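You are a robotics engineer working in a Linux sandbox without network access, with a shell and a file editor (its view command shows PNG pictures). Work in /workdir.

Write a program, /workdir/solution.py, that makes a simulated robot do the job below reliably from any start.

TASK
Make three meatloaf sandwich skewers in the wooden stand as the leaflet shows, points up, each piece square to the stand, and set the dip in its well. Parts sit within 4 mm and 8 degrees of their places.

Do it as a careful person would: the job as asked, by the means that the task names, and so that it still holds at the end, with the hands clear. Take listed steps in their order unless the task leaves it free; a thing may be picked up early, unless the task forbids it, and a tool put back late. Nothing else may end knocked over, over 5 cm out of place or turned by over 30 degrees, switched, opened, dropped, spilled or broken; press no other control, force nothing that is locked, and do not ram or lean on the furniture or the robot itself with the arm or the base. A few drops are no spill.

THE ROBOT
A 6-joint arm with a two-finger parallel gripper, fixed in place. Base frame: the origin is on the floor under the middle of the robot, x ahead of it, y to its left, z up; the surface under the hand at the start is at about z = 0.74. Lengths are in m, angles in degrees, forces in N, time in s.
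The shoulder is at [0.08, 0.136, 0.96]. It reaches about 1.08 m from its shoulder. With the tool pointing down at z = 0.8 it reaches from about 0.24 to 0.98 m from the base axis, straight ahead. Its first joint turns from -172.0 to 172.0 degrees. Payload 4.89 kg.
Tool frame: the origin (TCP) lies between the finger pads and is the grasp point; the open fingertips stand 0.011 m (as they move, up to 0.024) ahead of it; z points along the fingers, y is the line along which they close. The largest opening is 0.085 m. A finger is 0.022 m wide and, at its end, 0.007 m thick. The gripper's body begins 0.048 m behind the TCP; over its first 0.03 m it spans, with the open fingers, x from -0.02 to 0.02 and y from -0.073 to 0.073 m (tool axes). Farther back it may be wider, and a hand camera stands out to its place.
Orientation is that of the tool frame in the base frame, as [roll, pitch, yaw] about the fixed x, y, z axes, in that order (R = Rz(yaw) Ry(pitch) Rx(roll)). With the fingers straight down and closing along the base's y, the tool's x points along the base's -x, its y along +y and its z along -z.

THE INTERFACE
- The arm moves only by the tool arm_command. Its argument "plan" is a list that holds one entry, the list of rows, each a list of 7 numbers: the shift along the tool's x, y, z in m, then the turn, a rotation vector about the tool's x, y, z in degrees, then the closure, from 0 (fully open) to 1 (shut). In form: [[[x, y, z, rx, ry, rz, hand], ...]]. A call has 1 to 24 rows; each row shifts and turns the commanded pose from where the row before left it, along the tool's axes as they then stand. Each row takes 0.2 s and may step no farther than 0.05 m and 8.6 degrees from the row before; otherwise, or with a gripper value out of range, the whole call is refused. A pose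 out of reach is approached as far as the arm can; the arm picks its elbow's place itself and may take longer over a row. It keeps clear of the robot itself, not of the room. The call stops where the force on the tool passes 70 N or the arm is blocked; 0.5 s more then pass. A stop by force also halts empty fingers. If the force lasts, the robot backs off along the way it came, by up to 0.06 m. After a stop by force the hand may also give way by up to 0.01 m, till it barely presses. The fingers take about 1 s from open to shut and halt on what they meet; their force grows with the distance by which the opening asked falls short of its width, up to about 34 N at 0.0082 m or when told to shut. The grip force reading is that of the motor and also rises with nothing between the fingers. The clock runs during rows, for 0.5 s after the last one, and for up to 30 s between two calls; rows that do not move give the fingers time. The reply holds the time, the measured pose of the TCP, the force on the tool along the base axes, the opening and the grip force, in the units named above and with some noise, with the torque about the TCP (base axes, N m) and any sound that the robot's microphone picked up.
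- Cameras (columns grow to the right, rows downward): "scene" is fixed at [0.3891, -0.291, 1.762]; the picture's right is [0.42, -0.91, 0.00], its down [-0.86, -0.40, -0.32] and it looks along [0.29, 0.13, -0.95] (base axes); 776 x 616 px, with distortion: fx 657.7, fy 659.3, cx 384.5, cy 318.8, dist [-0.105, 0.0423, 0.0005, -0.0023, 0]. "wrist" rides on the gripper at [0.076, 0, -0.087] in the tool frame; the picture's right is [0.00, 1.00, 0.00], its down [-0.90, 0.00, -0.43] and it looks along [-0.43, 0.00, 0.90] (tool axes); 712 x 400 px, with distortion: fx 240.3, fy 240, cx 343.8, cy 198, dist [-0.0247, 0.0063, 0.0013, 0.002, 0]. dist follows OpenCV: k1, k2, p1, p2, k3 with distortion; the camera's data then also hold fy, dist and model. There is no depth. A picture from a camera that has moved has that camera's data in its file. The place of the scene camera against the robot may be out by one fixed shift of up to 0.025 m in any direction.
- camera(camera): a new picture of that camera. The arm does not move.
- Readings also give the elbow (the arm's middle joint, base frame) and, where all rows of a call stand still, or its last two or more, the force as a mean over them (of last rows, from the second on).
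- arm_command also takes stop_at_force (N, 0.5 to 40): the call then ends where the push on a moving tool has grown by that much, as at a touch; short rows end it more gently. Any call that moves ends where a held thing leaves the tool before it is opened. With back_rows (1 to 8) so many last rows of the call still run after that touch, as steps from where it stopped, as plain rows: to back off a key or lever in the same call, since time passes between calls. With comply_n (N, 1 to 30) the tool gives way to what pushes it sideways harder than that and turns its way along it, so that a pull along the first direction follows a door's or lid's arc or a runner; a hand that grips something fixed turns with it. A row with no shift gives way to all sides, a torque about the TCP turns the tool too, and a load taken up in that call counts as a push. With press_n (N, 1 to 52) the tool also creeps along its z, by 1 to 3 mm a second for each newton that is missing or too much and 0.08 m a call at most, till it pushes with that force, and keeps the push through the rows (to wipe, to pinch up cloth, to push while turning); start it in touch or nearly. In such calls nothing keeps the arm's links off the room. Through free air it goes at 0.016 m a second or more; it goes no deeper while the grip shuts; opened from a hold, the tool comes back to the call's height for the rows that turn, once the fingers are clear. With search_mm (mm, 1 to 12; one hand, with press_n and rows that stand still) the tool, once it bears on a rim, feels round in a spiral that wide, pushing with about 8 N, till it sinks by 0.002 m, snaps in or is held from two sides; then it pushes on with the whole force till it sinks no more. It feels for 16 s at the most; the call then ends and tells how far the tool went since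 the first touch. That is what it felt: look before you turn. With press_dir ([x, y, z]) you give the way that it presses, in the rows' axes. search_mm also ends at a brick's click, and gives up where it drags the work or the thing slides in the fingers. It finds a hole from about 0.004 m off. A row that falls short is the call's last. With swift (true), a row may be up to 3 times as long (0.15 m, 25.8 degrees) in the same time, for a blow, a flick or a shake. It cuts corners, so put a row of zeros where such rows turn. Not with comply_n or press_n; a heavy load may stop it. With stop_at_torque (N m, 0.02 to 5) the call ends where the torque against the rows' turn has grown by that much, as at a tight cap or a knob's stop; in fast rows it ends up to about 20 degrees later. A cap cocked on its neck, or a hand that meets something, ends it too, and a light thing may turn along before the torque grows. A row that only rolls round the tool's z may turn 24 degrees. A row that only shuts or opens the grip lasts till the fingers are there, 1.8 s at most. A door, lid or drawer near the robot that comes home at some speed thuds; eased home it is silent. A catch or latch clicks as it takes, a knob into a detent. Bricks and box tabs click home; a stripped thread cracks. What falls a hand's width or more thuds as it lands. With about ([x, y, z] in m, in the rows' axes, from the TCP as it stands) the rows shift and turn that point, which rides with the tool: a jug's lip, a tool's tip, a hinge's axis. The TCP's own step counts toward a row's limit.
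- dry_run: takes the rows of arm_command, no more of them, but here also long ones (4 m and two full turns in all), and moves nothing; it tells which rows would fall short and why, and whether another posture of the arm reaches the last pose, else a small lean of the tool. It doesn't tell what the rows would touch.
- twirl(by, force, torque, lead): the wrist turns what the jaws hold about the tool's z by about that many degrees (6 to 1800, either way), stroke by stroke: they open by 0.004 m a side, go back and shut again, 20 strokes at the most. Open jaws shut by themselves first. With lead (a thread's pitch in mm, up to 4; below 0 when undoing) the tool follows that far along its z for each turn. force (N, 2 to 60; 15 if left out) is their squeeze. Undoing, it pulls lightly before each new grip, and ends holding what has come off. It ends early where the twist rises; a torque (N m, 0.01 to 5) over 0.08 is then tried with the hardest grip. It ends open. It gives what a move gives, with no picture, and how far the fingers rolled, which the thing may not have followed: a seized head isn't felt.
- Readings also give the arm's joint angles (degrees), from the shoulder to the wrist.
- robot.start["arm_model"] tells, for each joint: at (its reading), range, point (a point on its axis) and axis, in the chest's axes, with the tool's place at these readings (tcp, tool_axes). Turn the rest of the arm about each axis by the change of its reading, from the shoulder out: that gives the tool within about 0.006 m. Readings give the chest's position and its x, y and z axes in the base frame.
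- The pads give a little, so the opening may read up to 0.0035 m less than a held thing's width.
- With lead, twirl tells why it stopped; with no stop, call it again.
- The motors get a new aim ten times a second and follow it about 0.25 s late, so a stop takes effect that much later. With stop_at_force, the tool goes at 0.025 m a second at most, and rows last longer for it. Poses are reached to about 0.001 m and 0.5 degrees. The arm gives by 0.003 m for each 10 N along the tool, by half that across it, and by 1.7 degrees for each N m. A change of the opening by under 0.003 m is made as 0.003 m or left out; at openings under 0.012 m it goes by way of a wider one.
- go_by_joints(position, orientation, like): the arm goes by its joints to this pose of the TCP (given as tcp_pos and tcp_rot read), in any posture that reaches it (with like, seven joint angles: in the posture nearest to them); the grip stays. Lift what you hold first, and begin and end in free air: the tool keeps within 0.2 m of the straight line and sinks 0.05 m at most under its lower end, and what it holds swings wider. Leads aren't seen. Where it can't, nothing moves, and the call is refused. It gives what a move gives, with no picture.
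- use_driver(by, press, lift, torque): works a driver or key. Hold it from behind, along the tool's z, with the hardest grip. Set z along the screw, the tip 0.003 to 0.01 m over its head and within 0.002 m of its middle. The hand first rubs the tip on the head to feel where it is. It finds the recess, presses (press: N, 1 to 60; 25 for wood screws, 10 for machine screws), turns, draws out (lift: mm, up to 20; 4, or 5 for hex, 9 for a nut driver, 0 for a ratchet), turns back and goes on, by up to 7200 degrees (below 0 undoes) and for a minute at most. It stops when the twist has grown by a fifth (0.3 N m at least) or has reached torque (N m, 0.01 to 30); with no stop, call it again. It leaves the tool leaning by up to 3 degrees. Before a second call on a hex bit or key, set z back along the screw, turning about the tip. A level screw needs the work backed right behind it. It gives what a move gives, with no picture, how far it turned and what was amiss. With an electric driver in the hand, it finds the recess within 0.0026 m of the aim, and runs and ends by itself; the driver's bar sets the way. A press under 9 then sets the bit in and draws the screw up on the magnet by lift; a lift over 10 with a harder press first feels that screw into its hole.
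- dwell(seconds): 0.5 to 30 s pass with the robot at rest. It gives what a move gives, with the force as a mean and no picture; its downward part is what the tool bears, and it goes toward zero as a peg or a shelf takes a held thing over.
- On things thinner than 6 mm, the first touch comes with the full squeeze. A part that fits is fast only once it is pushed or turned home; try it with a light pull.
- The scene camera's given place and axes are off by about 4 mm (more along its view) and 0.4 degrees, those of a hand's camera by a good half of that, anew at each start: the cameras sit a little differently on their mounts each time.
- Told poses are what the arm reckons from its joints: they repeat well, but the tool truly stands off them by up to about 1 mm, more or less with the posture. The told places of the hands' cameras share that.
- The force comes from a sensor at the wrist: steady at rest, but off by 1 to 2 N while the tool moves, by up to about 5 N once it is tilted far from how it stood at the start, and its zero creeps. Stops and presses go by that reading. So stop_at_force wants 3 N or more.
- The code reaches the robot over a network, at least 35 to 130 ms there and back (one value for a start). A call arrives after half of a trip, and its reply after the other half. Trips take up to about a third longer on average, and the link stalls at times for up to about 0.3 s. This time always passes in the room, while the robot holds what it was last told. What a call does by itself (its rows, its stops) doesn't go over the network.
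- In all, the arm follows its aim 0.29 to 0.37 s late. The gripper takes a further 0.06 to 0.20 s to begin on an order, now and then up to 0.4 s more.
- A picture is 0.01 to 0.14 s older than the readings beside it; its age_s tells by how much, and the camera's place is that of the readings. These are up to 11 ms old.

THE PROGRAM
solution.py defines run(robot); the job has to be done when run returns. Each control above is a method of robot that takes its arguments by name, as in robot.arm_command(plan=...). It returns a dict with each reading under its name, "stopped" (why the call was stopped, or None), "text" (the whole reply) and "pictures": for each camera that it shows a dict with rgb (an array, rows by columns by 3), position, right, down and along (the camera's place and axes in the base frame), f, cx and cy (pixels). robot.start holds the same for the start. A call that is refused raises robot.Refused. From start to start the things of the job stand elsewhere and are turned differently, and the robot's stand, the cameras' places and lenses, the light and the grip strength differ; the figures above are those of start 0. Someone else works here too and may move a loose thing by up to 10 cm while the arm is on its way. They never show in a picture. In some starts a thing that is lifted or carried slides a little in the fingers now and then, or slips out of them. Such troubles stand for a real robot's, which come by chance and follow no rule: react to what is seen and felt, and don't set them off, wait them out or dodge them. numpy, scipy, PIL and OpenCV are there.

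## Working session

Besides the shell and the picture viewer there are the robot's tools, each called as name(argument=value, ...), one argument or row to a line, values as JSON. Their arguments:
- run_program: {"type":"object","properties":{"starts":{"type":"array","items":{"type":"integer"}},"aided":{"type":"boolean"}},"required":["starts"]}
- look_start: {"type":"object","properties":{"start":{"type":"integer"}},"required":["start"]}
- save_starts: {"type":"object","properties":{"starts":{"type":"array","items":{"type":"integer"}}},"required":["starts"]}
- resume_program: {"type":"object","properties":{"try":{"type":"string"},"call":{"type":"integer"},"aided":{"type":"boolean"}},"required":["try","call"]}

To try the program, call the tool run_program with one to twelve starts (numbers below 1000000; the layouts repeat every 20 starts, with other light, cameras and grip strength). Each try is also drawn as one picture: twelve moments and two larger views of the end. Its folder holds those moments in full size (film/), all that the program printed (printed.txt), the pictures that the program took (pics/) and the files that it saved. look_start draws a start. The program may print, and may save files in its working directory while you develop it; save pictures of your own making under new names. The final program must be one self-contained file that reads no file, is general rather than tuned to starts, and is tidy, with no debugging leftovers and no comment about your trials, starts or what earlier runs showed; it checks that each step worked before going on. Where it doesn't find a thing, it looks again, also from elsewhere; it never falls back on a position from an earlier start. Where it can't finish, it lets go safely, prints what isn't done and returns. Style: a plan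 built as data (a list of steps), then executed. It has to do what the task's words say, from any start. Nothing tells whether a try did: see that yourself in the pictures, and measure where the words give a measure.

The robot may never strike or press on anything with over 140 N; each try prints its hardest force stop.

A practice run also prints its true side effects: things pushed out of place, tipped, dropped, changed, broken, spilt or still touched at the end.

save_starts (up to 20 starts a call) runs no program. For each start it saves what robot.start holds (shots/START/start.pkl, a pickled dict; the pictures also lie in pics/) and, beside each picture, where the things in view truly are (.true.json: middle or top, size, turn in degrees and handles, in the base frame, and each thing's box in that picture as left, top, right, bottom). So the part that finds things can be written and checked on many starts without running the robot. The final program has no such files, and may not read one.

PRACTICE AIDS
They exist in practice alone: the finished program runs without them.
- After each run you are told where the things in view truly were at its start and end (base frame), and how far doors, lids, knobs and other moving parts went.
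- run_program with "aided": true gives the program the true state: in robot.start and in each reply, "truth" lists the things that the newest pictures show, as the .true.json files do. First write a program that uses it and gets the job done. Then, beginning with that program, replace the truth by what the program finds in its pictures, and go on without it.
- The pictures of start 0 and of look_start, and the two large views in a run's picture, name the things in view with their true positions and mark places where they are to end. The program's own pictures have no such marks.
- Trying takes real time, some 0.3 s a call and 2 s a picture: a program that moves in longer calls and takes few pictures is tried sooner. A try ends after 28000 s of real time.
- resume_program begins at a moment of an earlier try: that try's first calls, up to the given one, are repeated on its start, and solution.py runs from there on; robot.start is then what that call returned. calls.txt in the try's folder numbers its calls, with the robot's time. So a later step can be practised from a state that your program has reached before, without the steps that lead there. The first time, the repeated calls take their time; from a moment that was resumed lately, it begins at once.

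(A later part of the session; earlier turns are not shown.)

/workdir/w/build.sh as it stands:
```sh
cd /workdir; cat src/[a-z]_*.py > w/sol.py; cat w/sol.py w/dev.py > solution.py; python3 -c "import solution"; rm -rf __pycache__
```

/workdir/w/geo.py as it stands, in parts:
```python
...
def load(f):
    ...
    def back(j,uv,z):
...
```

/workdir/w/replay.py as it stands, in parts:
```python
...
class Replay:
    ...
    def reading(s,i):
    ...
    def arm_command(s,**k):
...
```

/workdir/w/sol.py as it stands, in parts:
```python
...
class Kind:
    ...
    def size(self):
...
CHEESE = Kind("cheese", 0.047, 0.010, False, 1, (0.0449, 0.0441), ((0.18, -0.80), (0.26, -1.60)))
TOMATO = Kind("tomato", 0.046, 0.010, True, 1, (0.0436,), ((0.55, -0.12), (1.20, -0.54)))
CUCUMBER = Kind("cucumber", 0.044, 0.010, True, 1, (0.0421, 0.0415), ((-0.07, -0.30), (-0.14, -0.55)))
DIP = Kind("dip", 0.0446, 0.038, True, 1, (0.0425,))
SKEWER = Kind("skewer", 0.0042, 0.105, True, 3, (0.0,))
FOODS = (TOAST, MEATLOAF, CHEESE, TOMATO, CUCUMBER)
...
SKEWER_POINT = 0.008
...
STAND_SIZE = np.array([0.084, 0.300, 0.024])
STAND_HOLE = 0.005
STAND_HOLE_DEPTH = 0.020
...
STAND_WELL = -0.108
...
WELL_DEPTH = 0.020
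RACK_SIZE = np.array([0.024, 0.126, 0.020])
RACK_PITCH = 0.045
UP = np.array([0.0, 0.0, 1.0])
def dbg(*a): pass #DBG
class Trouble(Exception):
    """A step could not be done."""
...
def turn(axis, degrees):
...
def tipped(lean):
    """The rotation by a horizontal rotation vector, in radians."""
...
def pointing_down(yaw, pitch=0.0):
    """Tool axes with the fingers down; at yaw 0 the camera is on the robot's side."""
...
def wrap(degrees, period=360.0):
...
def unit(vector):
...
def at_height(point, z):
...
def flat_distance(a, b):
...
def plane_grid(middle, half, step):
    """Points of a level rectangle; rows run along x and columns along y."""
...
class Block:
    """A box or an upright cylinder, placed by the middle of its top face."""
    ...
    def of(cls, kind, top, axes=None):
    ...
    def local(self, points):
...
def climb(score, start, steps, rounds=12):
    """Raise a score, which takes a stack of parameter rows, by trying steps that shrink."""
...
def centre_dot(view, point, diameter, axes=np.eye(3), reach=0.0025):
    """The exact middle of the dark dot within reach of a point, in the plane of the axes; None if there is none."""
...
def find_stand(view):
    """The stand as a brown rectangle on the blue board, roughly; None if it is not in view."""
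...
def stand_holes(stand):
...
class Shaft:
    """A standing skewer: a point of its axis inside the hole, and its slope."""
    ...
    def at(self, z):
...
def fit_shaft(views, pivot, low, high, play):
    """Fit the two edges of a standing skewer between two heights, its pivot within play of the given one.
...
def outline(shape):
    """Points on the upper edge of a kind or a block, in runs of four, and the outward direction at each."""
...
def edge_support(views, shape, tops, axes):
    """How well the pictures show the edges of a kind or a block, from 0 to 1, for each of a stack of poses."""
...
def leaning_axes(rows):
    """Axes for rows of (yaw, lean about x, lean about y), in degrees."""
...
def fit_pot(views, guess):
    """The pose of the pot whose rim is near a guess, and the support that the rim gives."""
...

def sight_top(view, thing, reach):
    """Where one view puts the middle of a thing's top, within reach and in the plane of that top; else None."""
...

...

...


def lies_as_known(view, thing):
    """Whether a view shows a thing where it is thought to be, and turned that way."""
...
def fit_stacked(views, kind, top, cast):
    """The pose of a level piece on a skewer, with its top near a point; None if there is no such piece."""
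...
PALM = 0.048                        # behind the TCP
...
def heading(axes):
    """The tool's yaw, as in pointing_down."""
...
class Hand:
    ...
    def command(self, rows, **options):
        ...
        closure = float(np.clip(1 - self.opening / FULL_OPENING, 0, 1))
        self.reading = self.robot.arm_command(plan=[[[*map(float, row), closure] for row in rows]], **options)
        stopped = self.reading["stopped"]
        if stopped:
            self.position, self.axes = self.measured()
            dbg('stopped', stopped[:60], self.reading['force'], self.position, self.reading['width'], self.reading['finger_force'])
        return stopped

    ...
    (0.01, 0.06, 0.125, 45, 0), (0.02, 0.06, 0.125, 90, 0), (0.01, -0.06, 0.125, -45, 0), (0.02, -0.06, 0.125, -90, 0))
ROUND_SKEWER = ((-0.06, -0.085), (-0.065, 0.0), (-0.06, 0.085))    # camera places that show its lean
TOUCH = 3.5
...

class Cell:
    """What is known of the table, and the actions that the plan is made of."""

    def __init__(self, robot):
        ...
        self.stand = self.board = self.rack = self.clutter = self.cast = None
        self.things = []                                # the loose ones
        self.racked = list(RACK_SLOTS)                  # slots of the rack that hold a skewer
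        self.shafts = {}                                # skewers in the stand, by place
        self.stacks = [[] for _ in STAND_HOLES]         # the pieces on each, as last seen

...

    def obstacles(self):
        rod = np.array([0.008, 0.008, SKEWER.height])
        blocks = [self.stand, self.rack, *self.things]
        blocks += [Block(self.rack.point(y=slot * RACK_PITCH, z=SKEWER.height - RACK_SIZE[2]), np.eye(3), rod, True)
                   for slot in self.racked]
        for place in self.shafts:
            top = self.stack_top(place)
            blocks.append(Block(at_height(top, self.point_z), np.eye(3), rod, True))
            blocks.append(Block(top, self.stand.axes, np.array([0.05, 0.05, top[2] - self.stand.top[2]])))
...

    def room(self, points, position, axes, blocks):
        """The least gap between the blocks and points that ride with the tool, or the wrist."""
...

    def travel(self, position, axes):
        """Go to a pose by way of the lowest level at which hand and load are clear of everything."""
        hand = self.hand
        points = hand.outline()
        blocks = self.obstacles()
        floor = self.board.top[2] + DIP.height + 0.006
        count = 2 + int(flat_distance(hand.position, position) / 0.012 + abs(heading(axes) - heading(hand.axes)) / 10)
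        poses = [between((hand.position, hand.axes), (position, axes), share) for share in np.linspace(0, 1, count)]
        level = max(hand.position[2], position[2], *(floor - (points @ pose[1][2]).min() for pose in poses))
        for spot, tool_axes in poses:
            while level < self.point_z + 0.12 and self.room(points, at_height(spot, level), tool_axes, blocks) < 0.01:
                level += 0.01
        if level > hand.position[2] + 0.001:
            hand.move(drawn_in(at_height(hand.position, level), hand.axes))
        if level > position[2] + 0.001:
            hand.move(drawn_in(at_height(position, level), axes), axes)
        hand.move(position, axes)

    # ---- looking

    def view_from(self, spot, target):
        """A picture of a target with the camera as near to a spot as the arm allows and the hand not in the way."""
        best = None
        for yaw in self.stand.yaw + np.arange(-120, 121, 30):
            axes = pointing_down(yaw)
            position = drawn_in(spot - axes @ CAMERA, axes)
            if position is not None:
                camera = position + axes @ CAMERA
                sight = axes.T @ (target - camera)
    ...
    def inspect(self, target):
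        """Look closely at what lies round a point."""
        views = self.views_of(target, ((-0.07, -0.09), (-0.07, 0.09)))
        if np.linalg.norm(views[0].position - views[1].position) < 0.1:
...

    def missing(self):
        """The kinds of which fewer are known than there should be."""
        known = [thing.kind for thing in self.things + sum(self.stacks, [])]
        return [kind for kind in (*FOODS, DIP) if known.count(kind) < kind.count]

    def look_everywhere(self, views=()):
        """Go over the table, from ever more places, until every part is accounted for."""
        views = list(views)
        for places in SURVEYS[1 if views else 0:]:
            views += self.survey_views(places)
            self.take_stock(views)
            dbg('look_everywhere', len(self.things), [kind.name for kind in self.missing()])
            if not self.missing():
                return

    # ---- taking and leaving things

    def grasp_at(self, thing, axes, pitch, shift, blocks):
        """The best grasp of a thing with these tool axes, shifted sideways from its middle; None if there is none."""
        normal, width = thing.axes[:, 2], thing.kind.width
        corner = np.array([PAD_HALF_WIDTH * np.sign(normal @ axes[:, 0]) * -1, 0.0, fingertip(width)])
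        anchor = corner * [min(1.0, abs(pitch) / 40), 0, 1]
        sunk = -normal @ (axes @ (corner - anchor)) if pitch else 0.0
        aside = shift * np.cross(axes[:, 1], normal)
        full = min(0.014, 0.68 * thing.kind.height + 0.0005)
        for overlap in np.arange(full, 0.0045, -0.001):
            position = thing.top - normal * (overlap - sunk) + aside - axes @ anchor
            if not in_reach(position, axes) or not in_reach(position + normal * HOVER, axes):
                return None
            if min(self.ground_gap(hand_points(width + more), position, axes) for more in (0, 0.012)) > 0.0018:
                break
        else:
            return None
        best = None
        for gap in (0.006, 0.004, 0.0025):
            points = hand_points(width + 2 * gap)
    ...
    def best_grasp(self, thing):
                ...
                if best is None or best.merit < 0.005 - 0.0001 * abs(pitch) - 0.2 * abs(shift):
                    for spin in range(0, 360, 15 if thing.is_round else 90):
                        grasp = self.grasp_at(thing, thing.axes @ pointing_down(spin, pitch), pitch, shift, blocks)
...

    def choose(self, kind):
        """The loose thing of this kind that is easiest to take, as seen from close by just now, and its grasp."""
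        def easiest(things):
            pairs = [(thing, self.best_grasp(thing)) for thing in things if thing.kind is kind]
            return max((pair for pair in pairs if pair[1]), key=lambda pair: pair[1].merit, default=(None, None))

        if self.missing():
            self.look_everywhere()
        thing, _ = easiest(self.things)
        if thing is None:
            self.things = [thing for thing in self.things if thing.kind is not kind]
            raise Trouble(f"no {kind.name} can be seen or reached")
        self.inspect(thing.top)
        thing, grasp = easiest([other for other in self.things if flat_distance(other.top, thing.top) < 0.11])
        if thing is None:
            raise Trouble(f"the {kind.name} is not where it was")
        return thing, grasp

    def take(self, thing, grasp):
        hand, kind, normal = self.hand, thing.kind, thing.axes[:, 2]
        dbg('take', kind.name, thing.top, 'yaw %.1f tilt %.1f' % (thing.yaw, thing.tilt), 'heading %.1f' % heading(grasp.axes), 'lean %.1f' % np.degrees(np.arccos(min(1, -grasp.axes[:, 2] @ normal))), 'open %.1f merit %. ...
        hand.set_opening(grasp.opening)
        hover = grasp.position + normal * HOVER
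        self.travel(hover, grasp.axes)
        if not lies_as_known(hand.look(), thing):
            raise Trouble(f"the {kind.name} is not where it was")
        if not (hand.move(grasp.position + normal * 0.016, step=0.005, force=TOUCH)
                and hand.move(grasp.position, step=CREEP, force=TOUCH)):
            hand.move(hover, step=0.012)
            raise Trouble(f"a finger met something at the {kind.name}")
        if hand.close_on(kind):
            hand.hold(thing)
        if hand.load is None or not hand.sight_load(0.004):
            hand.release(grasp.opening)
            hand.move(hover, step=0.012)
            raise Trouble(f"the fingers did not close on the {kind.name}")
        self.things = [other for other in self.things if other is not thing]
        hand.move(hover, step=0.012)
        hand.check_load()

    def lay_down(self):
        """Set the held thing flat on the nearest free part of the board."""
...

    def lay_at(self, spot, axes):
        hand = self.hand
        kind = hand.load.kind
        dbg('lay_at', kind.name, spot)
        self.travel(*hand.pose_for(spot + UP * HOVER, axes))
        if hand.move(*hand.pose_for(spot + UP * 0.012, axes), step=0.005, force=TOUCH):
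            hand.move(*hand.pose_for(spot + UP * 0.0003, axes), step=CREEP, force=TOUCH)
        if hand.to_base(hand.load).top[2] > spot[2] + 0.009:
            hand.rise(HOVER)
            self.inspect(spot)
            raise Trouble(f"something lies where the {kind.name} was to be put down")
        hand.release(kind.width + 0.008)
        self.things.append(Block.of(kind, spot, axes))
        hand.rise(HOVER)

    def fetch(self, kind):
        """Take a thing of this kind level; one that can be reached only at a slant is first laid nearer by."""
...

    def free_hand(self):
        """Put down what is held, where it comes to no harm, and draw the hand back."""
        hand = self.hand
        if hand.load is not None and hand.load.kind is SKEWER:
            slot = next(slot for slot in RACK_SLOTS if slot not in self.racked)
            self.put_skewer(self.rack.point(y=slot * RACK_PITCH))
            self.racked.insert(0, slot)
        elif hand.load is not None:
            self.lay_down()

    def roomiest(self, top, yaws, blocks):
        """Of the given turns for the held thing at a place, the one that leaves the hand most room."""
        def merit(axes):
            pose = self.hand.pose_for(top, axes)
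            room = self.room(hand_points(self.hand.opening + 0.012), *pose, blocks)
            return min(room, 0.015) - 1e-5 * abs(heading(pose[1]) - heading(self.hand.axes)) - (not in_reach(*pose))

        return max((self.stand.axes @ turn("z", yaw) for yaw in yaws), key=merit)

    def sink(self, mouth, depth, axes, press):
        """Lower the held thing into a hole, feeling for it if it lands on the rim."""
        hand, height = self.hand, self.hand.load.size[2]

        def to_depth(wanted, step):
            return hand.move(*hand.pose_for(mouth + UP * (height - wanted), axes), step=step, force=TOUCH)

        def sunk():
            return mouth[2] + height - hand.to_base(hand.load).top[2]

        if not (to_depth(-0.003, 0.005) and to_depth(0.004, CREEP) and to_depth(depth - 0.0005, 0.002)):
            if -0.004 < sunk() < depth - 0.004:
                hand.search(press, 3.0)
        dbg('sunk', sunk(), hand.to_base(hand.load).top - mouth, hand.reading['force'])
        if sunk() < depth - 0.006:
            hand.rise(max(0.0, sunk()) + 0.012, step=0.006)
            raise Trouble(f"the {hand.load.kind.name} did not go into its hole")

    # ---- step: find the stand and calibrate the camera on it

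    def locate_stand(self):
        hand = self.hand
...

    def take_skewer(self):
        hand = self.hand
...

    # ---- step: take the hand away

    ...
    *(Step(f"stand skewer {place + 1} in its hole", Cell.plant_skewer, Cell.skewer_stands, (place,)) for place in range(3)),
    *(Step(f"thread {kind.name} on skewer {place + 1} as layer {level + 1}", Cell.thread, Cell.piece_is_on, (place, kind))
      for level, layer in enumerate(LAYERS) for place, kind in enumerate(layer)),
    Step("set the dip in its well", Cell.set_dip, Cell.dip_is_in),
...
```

View /workdir/w/a.png

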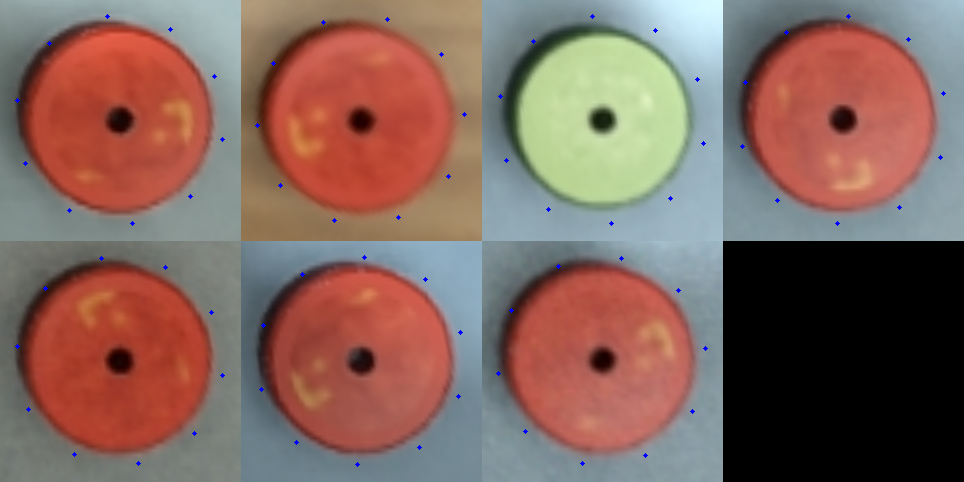

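```bash
cd /workdir && cat > w/ed.py <<'E'
def sub(f,a,b,n=1):
    s=open(f).read(); assert s.count(a)>=1,(f,a); assert n==0 or s.count(a)==n,(f,a,s.count(a)); open(f,'w').write(s.replace(a,b))
def between(f,a,b,new):
    s=open(f).read(); i=s.index(a); j=s.index(b,i) if b else len(s); open(f,'w').write(s[:i]+new+s[j:])
A,B,C,D,E,F,G=['src/'+x+'.py' for x in 'a_head b_view c_stand d_things e_hand f_job g_plan'.split()]
E
python3 - <<'EOF'
import sys; sys.path.insert(0,'w')
from ed import *
sub(A,'(0.0436,), ((0.55','(0.0441,), ((0.55')
sub(A,'(0.0421, 0.0415), ((-0.07','(0.0420,), ((-0.07')
sub(E,'''        self.reading = self.robot.arm_command(plan=[[[*map(float, row), closure] for row in rows]], **options)
''','''        try:
            self.reading = self.robot.arm_command(plan=[[[*map(float, row), closure] for row in rows]], **options)
        except self.robot.Refused as refusal:
            raise Trouble(f"the robot refused a move ({refusal})") from refusal
''')
sub(D,'''def sight_top(view''','''def fit_stand(views, guess, reach):
    """The stand placed by its edges, within reach of a guess; None if the views show no such edges."""
    def axes_of(rows):
        return guess.axes @ leaning_axes(np.column_stack([rows[:, 2], np.zeros((len(rows), 2))]))

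    def score(rows):
        return edge_support(views, guess, guess.top + rows[:, :2] @ guess.axes[:, :2].T, axes_of(rows))

    shifts = plane_grid(np.zeros(3), (reach, reach), 0.001).reshape(-1, 3)
    rows = np.array([(x, y, yaw) for x, y, _ in shifts for yaw in np.arange(-300 * reach, 301 * reach, 0.3)])
    row, support = climb(score, rows[score(rows).argmax()], (0.0005, 0.0005, 0.15), 8)
    dbg('fit_stand', row * [1000, 1000, 1], round(support, 2))
    return Block(guess.point(*row[:2]), axes_of(row[None])[0], STAND_SIZE) if support > 0.3 else None


def sight_top(view''')
sub(D,'\n\n\n\n\ndef fit_stand','\n\n\ndef fit_stand')

between(F,'ROUND_SKEWER = ','class Cell','''ROUND_SKEWER = ((-0.06, -0.085), (-0.065, 0.0), (-0.06, 0.085))    # camera places from what is looked at
BESIDE = ((-0.07, -0.09), (-0.07, 0.09))
FURTHER = ((-0.02, -0.11), (-0.12, 0.0), (-0.02, 0.11))
TOUCH = 3.5
CREEP = 0.0012                      # row length where a touch would dent something
SKEWER_GRIP = 0.032                 # below its point
SKEWER_OPENING = 0.018
RACK_SLOTS = (1, 0, -1)
PROBES = sorted(((0.0011 * along, 0.001 * across) for along in range(-4, 5) for across in (0, -1, 1)),
                key=lambda probe: np.hypot(probe[0], 1.8 * probe[1]))    # along the pads and across them
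SQUARE_ENOUGH = 6.0


@dataclass
class Grasp:
    position: np.ndarray
    axes: np.ndarray
    opening: float
    merit: float


''')
sub(F,'''        self.things = []                                # the loose ones
''','''        self.things = []                                # the loose ones
        self.unfound = 0                                # how many the last full search did not find
        self.twist = 0                                  # turn of the jaws on round things, new for each try
''')
between(F,'    def obstacles(self)','    def room(self','''    def obstacles(self):
        rod = np.array([0.008, 0.008, SKEWER.height])
        points = [self.rack.point(y=slot * RACK_PITCH, z=SKEWER.height - RACK_SIZE[2]) for slot in self.racked]
        points += [at_height(self.stack_top(place), self.point_z) for place in self.shafts]
        rods = [Block(point, np.eye(3), rod, True) for point in points]
        return [self.stand, self.rack, *self.things, *sum(self.stacks, []), *rods]

''')
between(F,'    def travel(self','    # ---- looking','''    def travel(self, position, axes):
        """Go to a pose clear of everything, and low for as long as possible, so that nothing has far to fall."""
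        hand = self.hand
        points, blocks = hand.outline(), self.obstacles()
        tallest = max((kind.height for kind in [thing.kind for thing in self.things] + self.missing()), default=0.006)
        poses = route((hand.position, hand.axes), (at_height(position, hand.position[2]), axes), 0.012)
        level = max(hand.position[2], *(self.board.top[2] + tallest + 0.006 - (points @ pose[1][2]).min() for pose in poses))
        levels = []
        for spot, tool_axes in poses:
            while level < self.point_z + 0.14 and self.room(points, at_height(spot, level), tool_axes, blocks) < 0.01:
                level += 0.01
            levels.append(level)
        legs = [(position, axes, max(level, position[2]))]
        last_low = max(0, levels.count(levels[0]) - 3)
        if hand.load is not None and legs[0][2] > levels[0] + 0.02 and flat_distance(poses[last_low][0], hand.position) > 0.04:
            legs.insert(0, (*poses[last_low], levels[0]))
        for spot, tool_axes, level in legs:
            if level > hand.position[2] + 0.002:
                hand.shift(UP * (level - hand.position[2]), step=0.045)
            if spot is not position or level > position[2] + 0.001:
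                hand.move(drawn_in(at_height(spot, level), tool_axes), tool_axes)
        hand.move(position, axes)

''')
sub(F,'            if position is not None:\n                camera','            if in_reach(position, axes):\n                camera')
sub(F,'self.views_of(target, ((-0.07, -0.09), (-0.07, 0.09)))','self.views_of(target, BESIDE)')
between(F,'    def missing(self)','    # ---- taking and leaving','''    def missing(self):
        """The kinds of the parts that are not accounted for."""
        known = [thing.kind for thing in (*self.things, *sum(self.stacks, []), self.hand.load) if thing is not None]
        return [kind for kind in (*FOODS, DIP) for _ in range(kind.count - known.count(kind))]

    def look_everywhere(self, views=()):
        """Go over the table, from ever more places, until every part is accounted for."""
        views = list(views)
        for places in SURVEYS[1 if views else 0:]:
            views += self.survey_views(places)
            self.take_stock(views)
            dbg('look_everywhere', len(self.things), [kind.name for kind in self.missing()])
            self.unfound = len(self.missing())
            if not self.unfound:
                return

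    def check_stand(self, views):
        """Make sure that the views show the stand in its place; if not, find it anew."""
        def is_elsewhere(stand):
            return np.linalg.norm(stand_holes(stand) - stand_holes(self.stand), axis=1).max() > 0.0015

        stand = fit_stand(views, self.stand, 0.002)
        if stand is None or is_elsewhere(stand):
            rough = find_stand(*self.survey_views([(0.0, 0.0)]))
            if rough is not None:
                yaw = self.stand.yaw + wrap(rough.yaw - self.stand.yaw, 180)
                rough = Block(at_height(rough.top, self.stand.top[2]), turn("z", yaw), STAND_SIZE)
                stand = fit_stand(self.views_of(rough.top, FURTHER), rough, 0.009)
        if stand is not None and is_elsewhere(stand):
            for piece in sum(self.stacks, []):
                piece.top, piece.axes = stand.point(*self.stand.local(piece.top)), stand.axes @ self.stand.axes.T @ piece.axes
            self.stand = stand
            raise Trouble("the stand has been moved")

''')
sub(F,'''                    for spin in range(0, 360, 15 if thing.is_round else 90):''','''                    for spin in range(self.twist, 360, 36) if thing.is_round else range(0, 360, 90):''')
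between(F,'    def choose(self','    def lay_down(self','''    def choose(self, kind):
        """The loose thing of this kind that is easiest to take, as seen from close by just now, and its grasp."""
        def easiest(things):
            pairs = [(thing, self.best_grasp(thing)) for thing in things if thing.kind is kind]
            return max(pairs, key=lambda pair: pair[1].merit if pair[1] else -1, default=(None, None))

        self.twist = (self.twist + 15) % 36
        if len(self.missing()) > self.unfound or all(thing.kind is not kind for thing in self.things):
            self.look_everywhere()
        thing, _ = easiest(self.things)
        if thing is None:
            raise Trouble(f"no {kind.name} is to be seen")
        self.inspect(thing.top)
        thing, grasp = easiest([other for other in self.things if flat_distance(other.top, thing.top) < 0.11])
        if thing is None:
            raise Trouble(f"the {kind.name} is not where it was")
        if grasp is None:
            raise Trouble(f"the fingers cannot get at the {kind.name}")
        return thing, grasp

    def close_round(self, thing, grasp, hover):
        """Come down on a thing from a hover and take hold of it."""
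        hand, kind, normal = self.hand, thing.kind, thing.axes[:, 2]
        if not (hand.move(grasp.position + normal * 0.016, step=0.005, force=TOUCH)
                and hand.move(grasp.position, step=CREEP, force=TOUCH)):
            hand.move(hover, step=0.012)
            raise Trouble(f"a finger met something at the {kind.name}")
        if not hand.close_on(kind):
            hand.set_opening(grasp.opening)
            hand.move(hover, step=0.012)
            raise Trouble(f"the fingers did not close on the {kind.name}")
        hand.hold(thing)

    def take(self, thing, grasp):
        hand, kind = self.hand, thing.kind
        dbg('take', kind.name, thing.top, 'yaw %.1f tilt %.1f' % (thing.yaw, thing.tilt), 'heading %.1f' % heading(grasp.axes), 'lean %.1f' % np.degrees(np.arccos(min(1, -grasp.axes[:, 2] @ thing.axes[:, 2]))), 'open %.1f merit %.1f' % (grasp.opening * 1000, grasp.merit * 1000))
        hover = grasp.position + thing.axes[:, 2] * HOVER
        hand.set_opening(grasp.opening)
        self.travel(hover, grasp.axes)
        if not lies_as_known(hand.look(), thing):
            raise Trouble(f"the {kind.name} is not where it was")
        self.close_round(thing, grasp, hover)
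        if not hand.load_stays(0.004):
            hand.release(grasp.opening)
            hand.move(hover, step=0.012)
            raise Trouble(f"the {kind.name} is not between the fingers")
        self.things = [other for other in self.things if other is not thing]
        hand.move(hover, step=0.012)
        hand.check_load()

''')
between(F,'    def lay_at(self','    def fetch(self','''    def lay_at(self, spot, axes):
        hand = self.hand
        kind = hand.load.kind
        dbg('lay_at', kind.name, spot)
        self.travel(*hand.pose_for(spot + UP * HOVER, axes))
        if hand.move(*hand.pose_for(spot + UP * 0.014, axes), step=0.004, force=TOUCH):
            hand.move(*hand.pose_for(spot + UP * 0.0003, axes), step=CREEP, force=TOUCH)
        hand.release(kind.width + 0.010)
        if kind is not SKEWER:
            self.things.append(Block.of(kind, spot, axes))
        hand.shift(UP * (kind.height + 0.02))

''')
between(F,'    def free_hand(self','    # ---- step: find the stand','''    def free_hand(self):
        """Put down what is held, where it comes to no harm, and draw the hand back."""
        hand = self.hand
        if hand.load.kind is SKEWER:
            slot = next(slot for slot in RACK_SLOTS if slot not in self.racked)
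            mouth = self.rack.point(y=slot * RACK_PITCH)
            self.bring_over(mouth)
            if self.sink(mouth, RACK_SIZE[2]):
                self.racked.insert(0, slot)
                return self.leave(SKEWER_OPENING)
        self.lay_down()

    def roomiest(self, top, yaws):
        """Of the given turns for the held thing at a place, the one that leaves the hand most room."""
        blocks = [block for block in self.obstacles() if block is not self.stand and flat_distance(block.top, top) > 0.01]

        def merit(axes):
            pose = self.hand.pose_for(top, axes)
            room = self.room(hand_points(self.hand.opening + 0.012), *pose, blocks)
            reached = in_reach(*pose) and in_reach(pose[0] + UP * 0.08, pose[1])
            return min(room, 0.015) - 1e-5 * abs(heading(pose[1]) - heading(self.hand.axes)) - (not reached)

        return max((self.stand.axes @ turn("z", yaw) for yaw in yaws), key=merit)

    def bring_over(self, mouth, yaws=range(-180, 180, 15)):
        """Hold the load upright a little above a hole."""
        height = self.hand.load.size[2]
        axes = self.roomiest(mouth + UP * (height - 0.02), yaws)
        self.travel(*self.hand.pose_for(mouth + UP * (height + 0.018), axes))

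    def sink(self, mouth, depth):
        """Lower the held thing into the hole under it; tells whether it went in.

        Where it lands on the rim it is lifted and set down a little aside, as rubbing would drag the stand.
        """
        hand = self.hand
        across = unit(at_height(hand.axes[:, 1], 0.0))

        def foot():
            held = hand.to_base(hand.load)
            return held.point(z=-held.size[2]) - mouth

        for along_pads, across_pads in PROBES:
            aim = along_pads * np.cross(across, UP) + across_pads * across + UP * 0.003
            for _ in range(3):
                if np.linalg.norm(aim - foot()) > 0.0004:
                    hand.shift(aim - foot(), step=0.005, force=TOUCH)
            start = foot()
            if hand.shift(-UP * (foot()[2] + 0.005), step=CREEP, force=TOUCH):
                hand.shift(-UP * (foot()[2] + depth - 0.0005), step=0.002, force=TOUCH)
            dbg('sunk', (along_pads, across_pads), start * 1000, foot() * 1000, hand.reading['force'])
            if foot()[2] < -0.6 * depth:
                return True
            hand.shift(UP * max(0.004, 0.003 - foot()[2]), step=0.004)
        hand.shift(UP * 0.015)
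        return False

    def leave(self, opening):
        """Let go of a thing that stands in a hole and draw the hand off it."""
        self.hand.release(opening)
        self.hand.shift(UP * (SKEWER_GRIP + 0.04), step=0.015)

''')
between(F,'    def take_skewer(self','    # ---- step: take the hand away','''    def take_from_rack(self):
        hand = self.hand
        pivot = self.rack.point(y=self.racked[0] * RACK_PITCH, z=-RACK_SIZE[2] / 2)
        point_z = self.board.top[2] + SKEWER.height
        views = self.views_of(pivot + UP * 0.05, ROUND_SKEWER)
        self.check_stand(views)
        shaft = fit_shaft(views, pivot, self.rack.top[2] + 0.006, point_z - SKEWER_POINT, 0.004)
        if shaft is None:
            self.racked.append(self.racked.pop(0))
            raise Trouble("the skewer is not to be seen in the rack")
        axes = pointing_down(self.rack.yaw)
        slope = axes[:2, 0] * (shaft.slope @ axes[:2, 0])      # the jaws take out the rest of the lean
        upright = Shaft(shaft.pivot, slope)
        grip = upright.at(point_z - SKEWER_GRIP)
        hand.set_opening(SKEWER_OPENING)
        self.travel(grip + UP * (SKEWER_GRIP + 0.04), axes)
        if not hand.move(grip, step=0.005, force=TOUCH):
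            hand.shift(UP * 0.06)
            raise Trouble("a finger met the skewer's point")
        if not hand.close_on(SKEWER) or hand.reading["width"] < SKEWER.width / 2:
            self.leave(SKEWER_OPENING)
            raise Trouble("the fingers did not close on the skewer")
        hand.hold(Block.of(SKEWER, upright.at(point_z), tipped((-slope[1], slope[0]))))
        self.racked.pop(0)
        hand.shift(UP * (RACK_SIZE[2] + 0.02), step=0.008)

    def plant_skewer(self, place):
        if not self.racked:
            raise Trouble("no skewer is left in the rack")
        self.take_from_rack()
        hole = stand_holes(self.stand)[place]
        self.bring_over(hole)
        hole = centre_dot(self.hand.look(), hole, STAND_HOLE, reach=0.003)
        dbg('hole', None if hole is None else (hole - stand_holes(self.stand)[place]) * 1000)
        if hole is None:
            raise Trouble("the hole is not to be seen")
        if not self.sink(hole, STAND_HOLE_DEPTH):
            raise Trouble("the skewer did not go into its hole")
        self.leave(SKEWER_OPENING)

    def skewer_stands(self, place):
        """Look for the skewer in a hole of the stand and note how it leans."""
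        for offsets in (ROUND_SKEWER, FURTHER):
            top = self.stack_top(place)
            views = self.views_of(at_height(top, self.point_z - 0.03), offsets)
            self.check_stand(views)
            pivot = stand_holes(self.stand)[place] - UP * STAND_HOLE_DEPTH / 2
            shaft = fit_shaft(views, pivot, top[2] + 0.005, self.point_z - SKEWER_POINT, 0.0012)
            if shaft is not None:
                self.shafts[place] = shaft
                return True
        return False

    # ---- step: thread a piece

    def pierce(self, place, axes):
        """Bring the held piece over a skewer's point and down until the point is through."""
        hand, height = self.hand, self.hand.load.size[2]
        point = self.shafts[place].at(self.point_z)
        self.travel(*hand.pose_for(point + UP * (height + 0.016), axes))
        hand.check_load()
        hand.move(*hand.pose_for(point + UP * (height + 0.003), axes), step=0.006)
        if not (hand.move(*hand.pose_for(point + UP * (height - 0.006), axes), step=CREEP, force=TOUCH)
                and hand.move(*hand.pose_for(point + UP * 0.001, axes), step=0.002, force=TOUCH)
                and hand.load_stays(0.003)):
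            hand.shift(UP * (height + 0.015), step=0.004)
            raise Trouble("the piece did not go over the skewer's point")

    def thread(self, place, level, kind):
        hand = self.hand
        if len(self.stacks[place]) > level:
            return self.square_up(self.stacks[place][level])
        if not self.skewer_stands(place):
            raise Trouble("the skewer is not to be seen")
        self.fetch(kind)
        top = self.stack_top(place) + UP * kind.height
        axes = self.roomiest(top + UP * 0.01, (90, -90))
        self.pierce(place, axes)
        position, _ = hand.pose_for(top + UP * 0.0008, axes)
        position[2] = max(position[2], self.point_z - PALM + 0.002)
        hand.load = None                                    # the skewer keeps it from here on
        self.stacks[place].append(Block.of(kind, top, axes))
        if hand.move(position + UP * 0.004, step=0.004, force=TOUCH):
            hand.move(position, step=CREEP, force=TOUCH)
        dbg('release', (hand.measured()[0] - position) * 1000, hand.reading['force'])
        hand.set_opening(kind.width + 0.008)
        hand.shift(UP * (self.point_z + 0.035 - hand.position[2]), step=0.02)

    def askew(self, piece):
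        return 0.0 if piece.is_round else wrap(piece.yaw - self.stand.yaw, 90)

    def square_up(self, piece):
        """Turn a piece on its skewer until it is square to the stand."""
        hand, askew = self.hand, self.askew(piece)
        if abs(askew) < SQUARE_ENOUGH:
            return
        grasp = self.best_grasp(piece)
        if grasp is None:
            raise Trouble(f"the fingers cannot get at the {piece.kind.name} to turn it")
        hover = grasp.position + UP * (self.point_z + 0.01 - piece.top[2])
        hand.set_opening(grasp.opening)
        self.travel(hover, grasp.axes)
        self.close_round(piece, grasp, hover)
        position, axes = hand.pose_for(piece.top + UP * 0.001, turn("z", heading(hand.axes) - askew))
        hand.load = None
        hand.move(position, axes, step=0.002, force=TOUCH)
        hand.set_opening(grasp.opening)
        hand.shift(hover - grasp.position)

    def piece_is_on(self, place, level, kind):
        """Look for a piece at its level of a stack; tells whether it lies there, square to the stand."""
        for offsets in (BESIDE, FURTHER):
            top = stand_holes(self.stand)[place] + UP * sum(piece.size[2] for piece in (*self.stacks[place][:level], kind))
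            views = self.views_of(top + UP * 0.01, offsets)
            self.check_stand(views)
            piece = fit_stacked(views, kind, top, self.cast)
            if piece is not None:
                self.stacks[place][level:] = [piece]
                return abs(self.askew(piece)) < SQUARE_ENOUGH
            if len(self.stacks[place]) == level and not self.missing():
                break
        return False

    # ---- step: set the dip in its well

    @property
    def dip_seat(self):
        return self.stand.point(y=STAND_WELL, z=DIP.height - WELL_DEPTH)

    def set_dip(self):
        self.fetch(DIP)
        well = self.stand.point(y=STAND_WELL)
        self.bring_over(well, (90, -90))
        self.hand.check_load()
        if not self.sink(well, WELL_DEPTH):
            raise Trouble("the pot did not go into the well")
        self.leave(DIP.width + 0.010)

    def dip_is_in(self):
        views = self.views_of(self.dip_seat, ROUND_SKEWER)
        self.check_stand(views)
        pot, support = fit_pot(views, self.dip_seat)
        dbg('pot', (pot.top - self.dip_seat) * 1000, pot.tilt, support)
        return support > 0.35 and np.linalg.norm(pot.top - self.dip_seat) < 0.004 and pot.tilt < 6

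''')
sub(G,'Cell.thread, Cell.piece_is_on, (place, kind))','Cell.thread, Cell.piece_is_on,\n           (place, level, kind))')
EOF
sh w/build.sh; grep -n "rise(\|sight_load\|\.grips()" src/*.py
```

```text
src/e_hand.py:170:            if not felt and (self.load.kind is SKEWER or self.sight_load() is None):
src/e_hand.py:184:    def sight_load(self):
src/e_hand.py:193:        off = self.sight_load()
```

```bash
cd /workdir && ls && ls src w && wc -l src/*.py && cat w/build.sh && cat w/dev.py
```

```text
pics
runs
shots
solution.py
src
start0
w
src:
a_head.py
b_view.py
c_stand.py
d_things.py
e_hand.py
f_job.py
g_plan.py

w:
a.png
b.png
base.py
build.sh
cal.pkl
data.py
dev.py
ed.py
exp1.py
exp2.py
feat.pkl
geo.py
hues.pkl
leaf0.png
m0.png
m1.png
m2.png
m3.png
m4.png
mont.py
replay.py
show.py
sol.py
sol_old.py
src_v1
stats.py
t_008.py
t_cal.py
t_deca.py
t_dot.py
t_err.py
t_feat.py
t_grasp.py
t_held.py
t_hue.py
t_hues.py
t_miss.py
t_shaft.py
t_things.py
  166 src/a_head.py
  135 src/b_view.py
  222 src/c_stand.py
  266 src/d_things.py
  236 src/e_hand.py
  599 src/f_job.py
   52 src/g_plan.py
 1676 total
cd /workdir; cat src/[a-z]_*.py > w/sol.py; cat w/sol.py w/dev.py > solution.py; python3 -c "import solution"; rm -rf __pycache__

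# ---- development harness
import pickle as _pk, time as _tm, traceback as _tb
np.set_printoptions(precision=4, suppress=True, linewidth=200)
_LOG=[]
def dbg(*a): print('   .',len(_LOG),*a)
class _Rec:
    def __init__(s,r): s._r=r; s.start=r.start; s.Refused=r.Refused
    def __getattr__(s,n):
        f=getattr(s._r,n)
        def g(**k):
            r=f(**k); _LOG.append((n,k,{a:b for a,b in r.items() if a!='pictures'})); return r
        return g
def _save(robot,extra=None):
    _pk.dump(dict(start={a:b for a,b in robot.start.items() if a!='pictures'},log=_LOG,extra=extra),open('log.pkl','wb'))
_run=run
_print=print
def run(robot):
    import io,builtins
    global print
    f=open('full.txt','w')
    def print(*a):
        _print(*a,file=f); f.flush()
        if not str(a[0]).startswith('   .'): _print(len(_LOG),*a)
    try: _run(_Rec(robot))
    except Exception: print(_tb.format_exc())
    finally: _save(robot)
```

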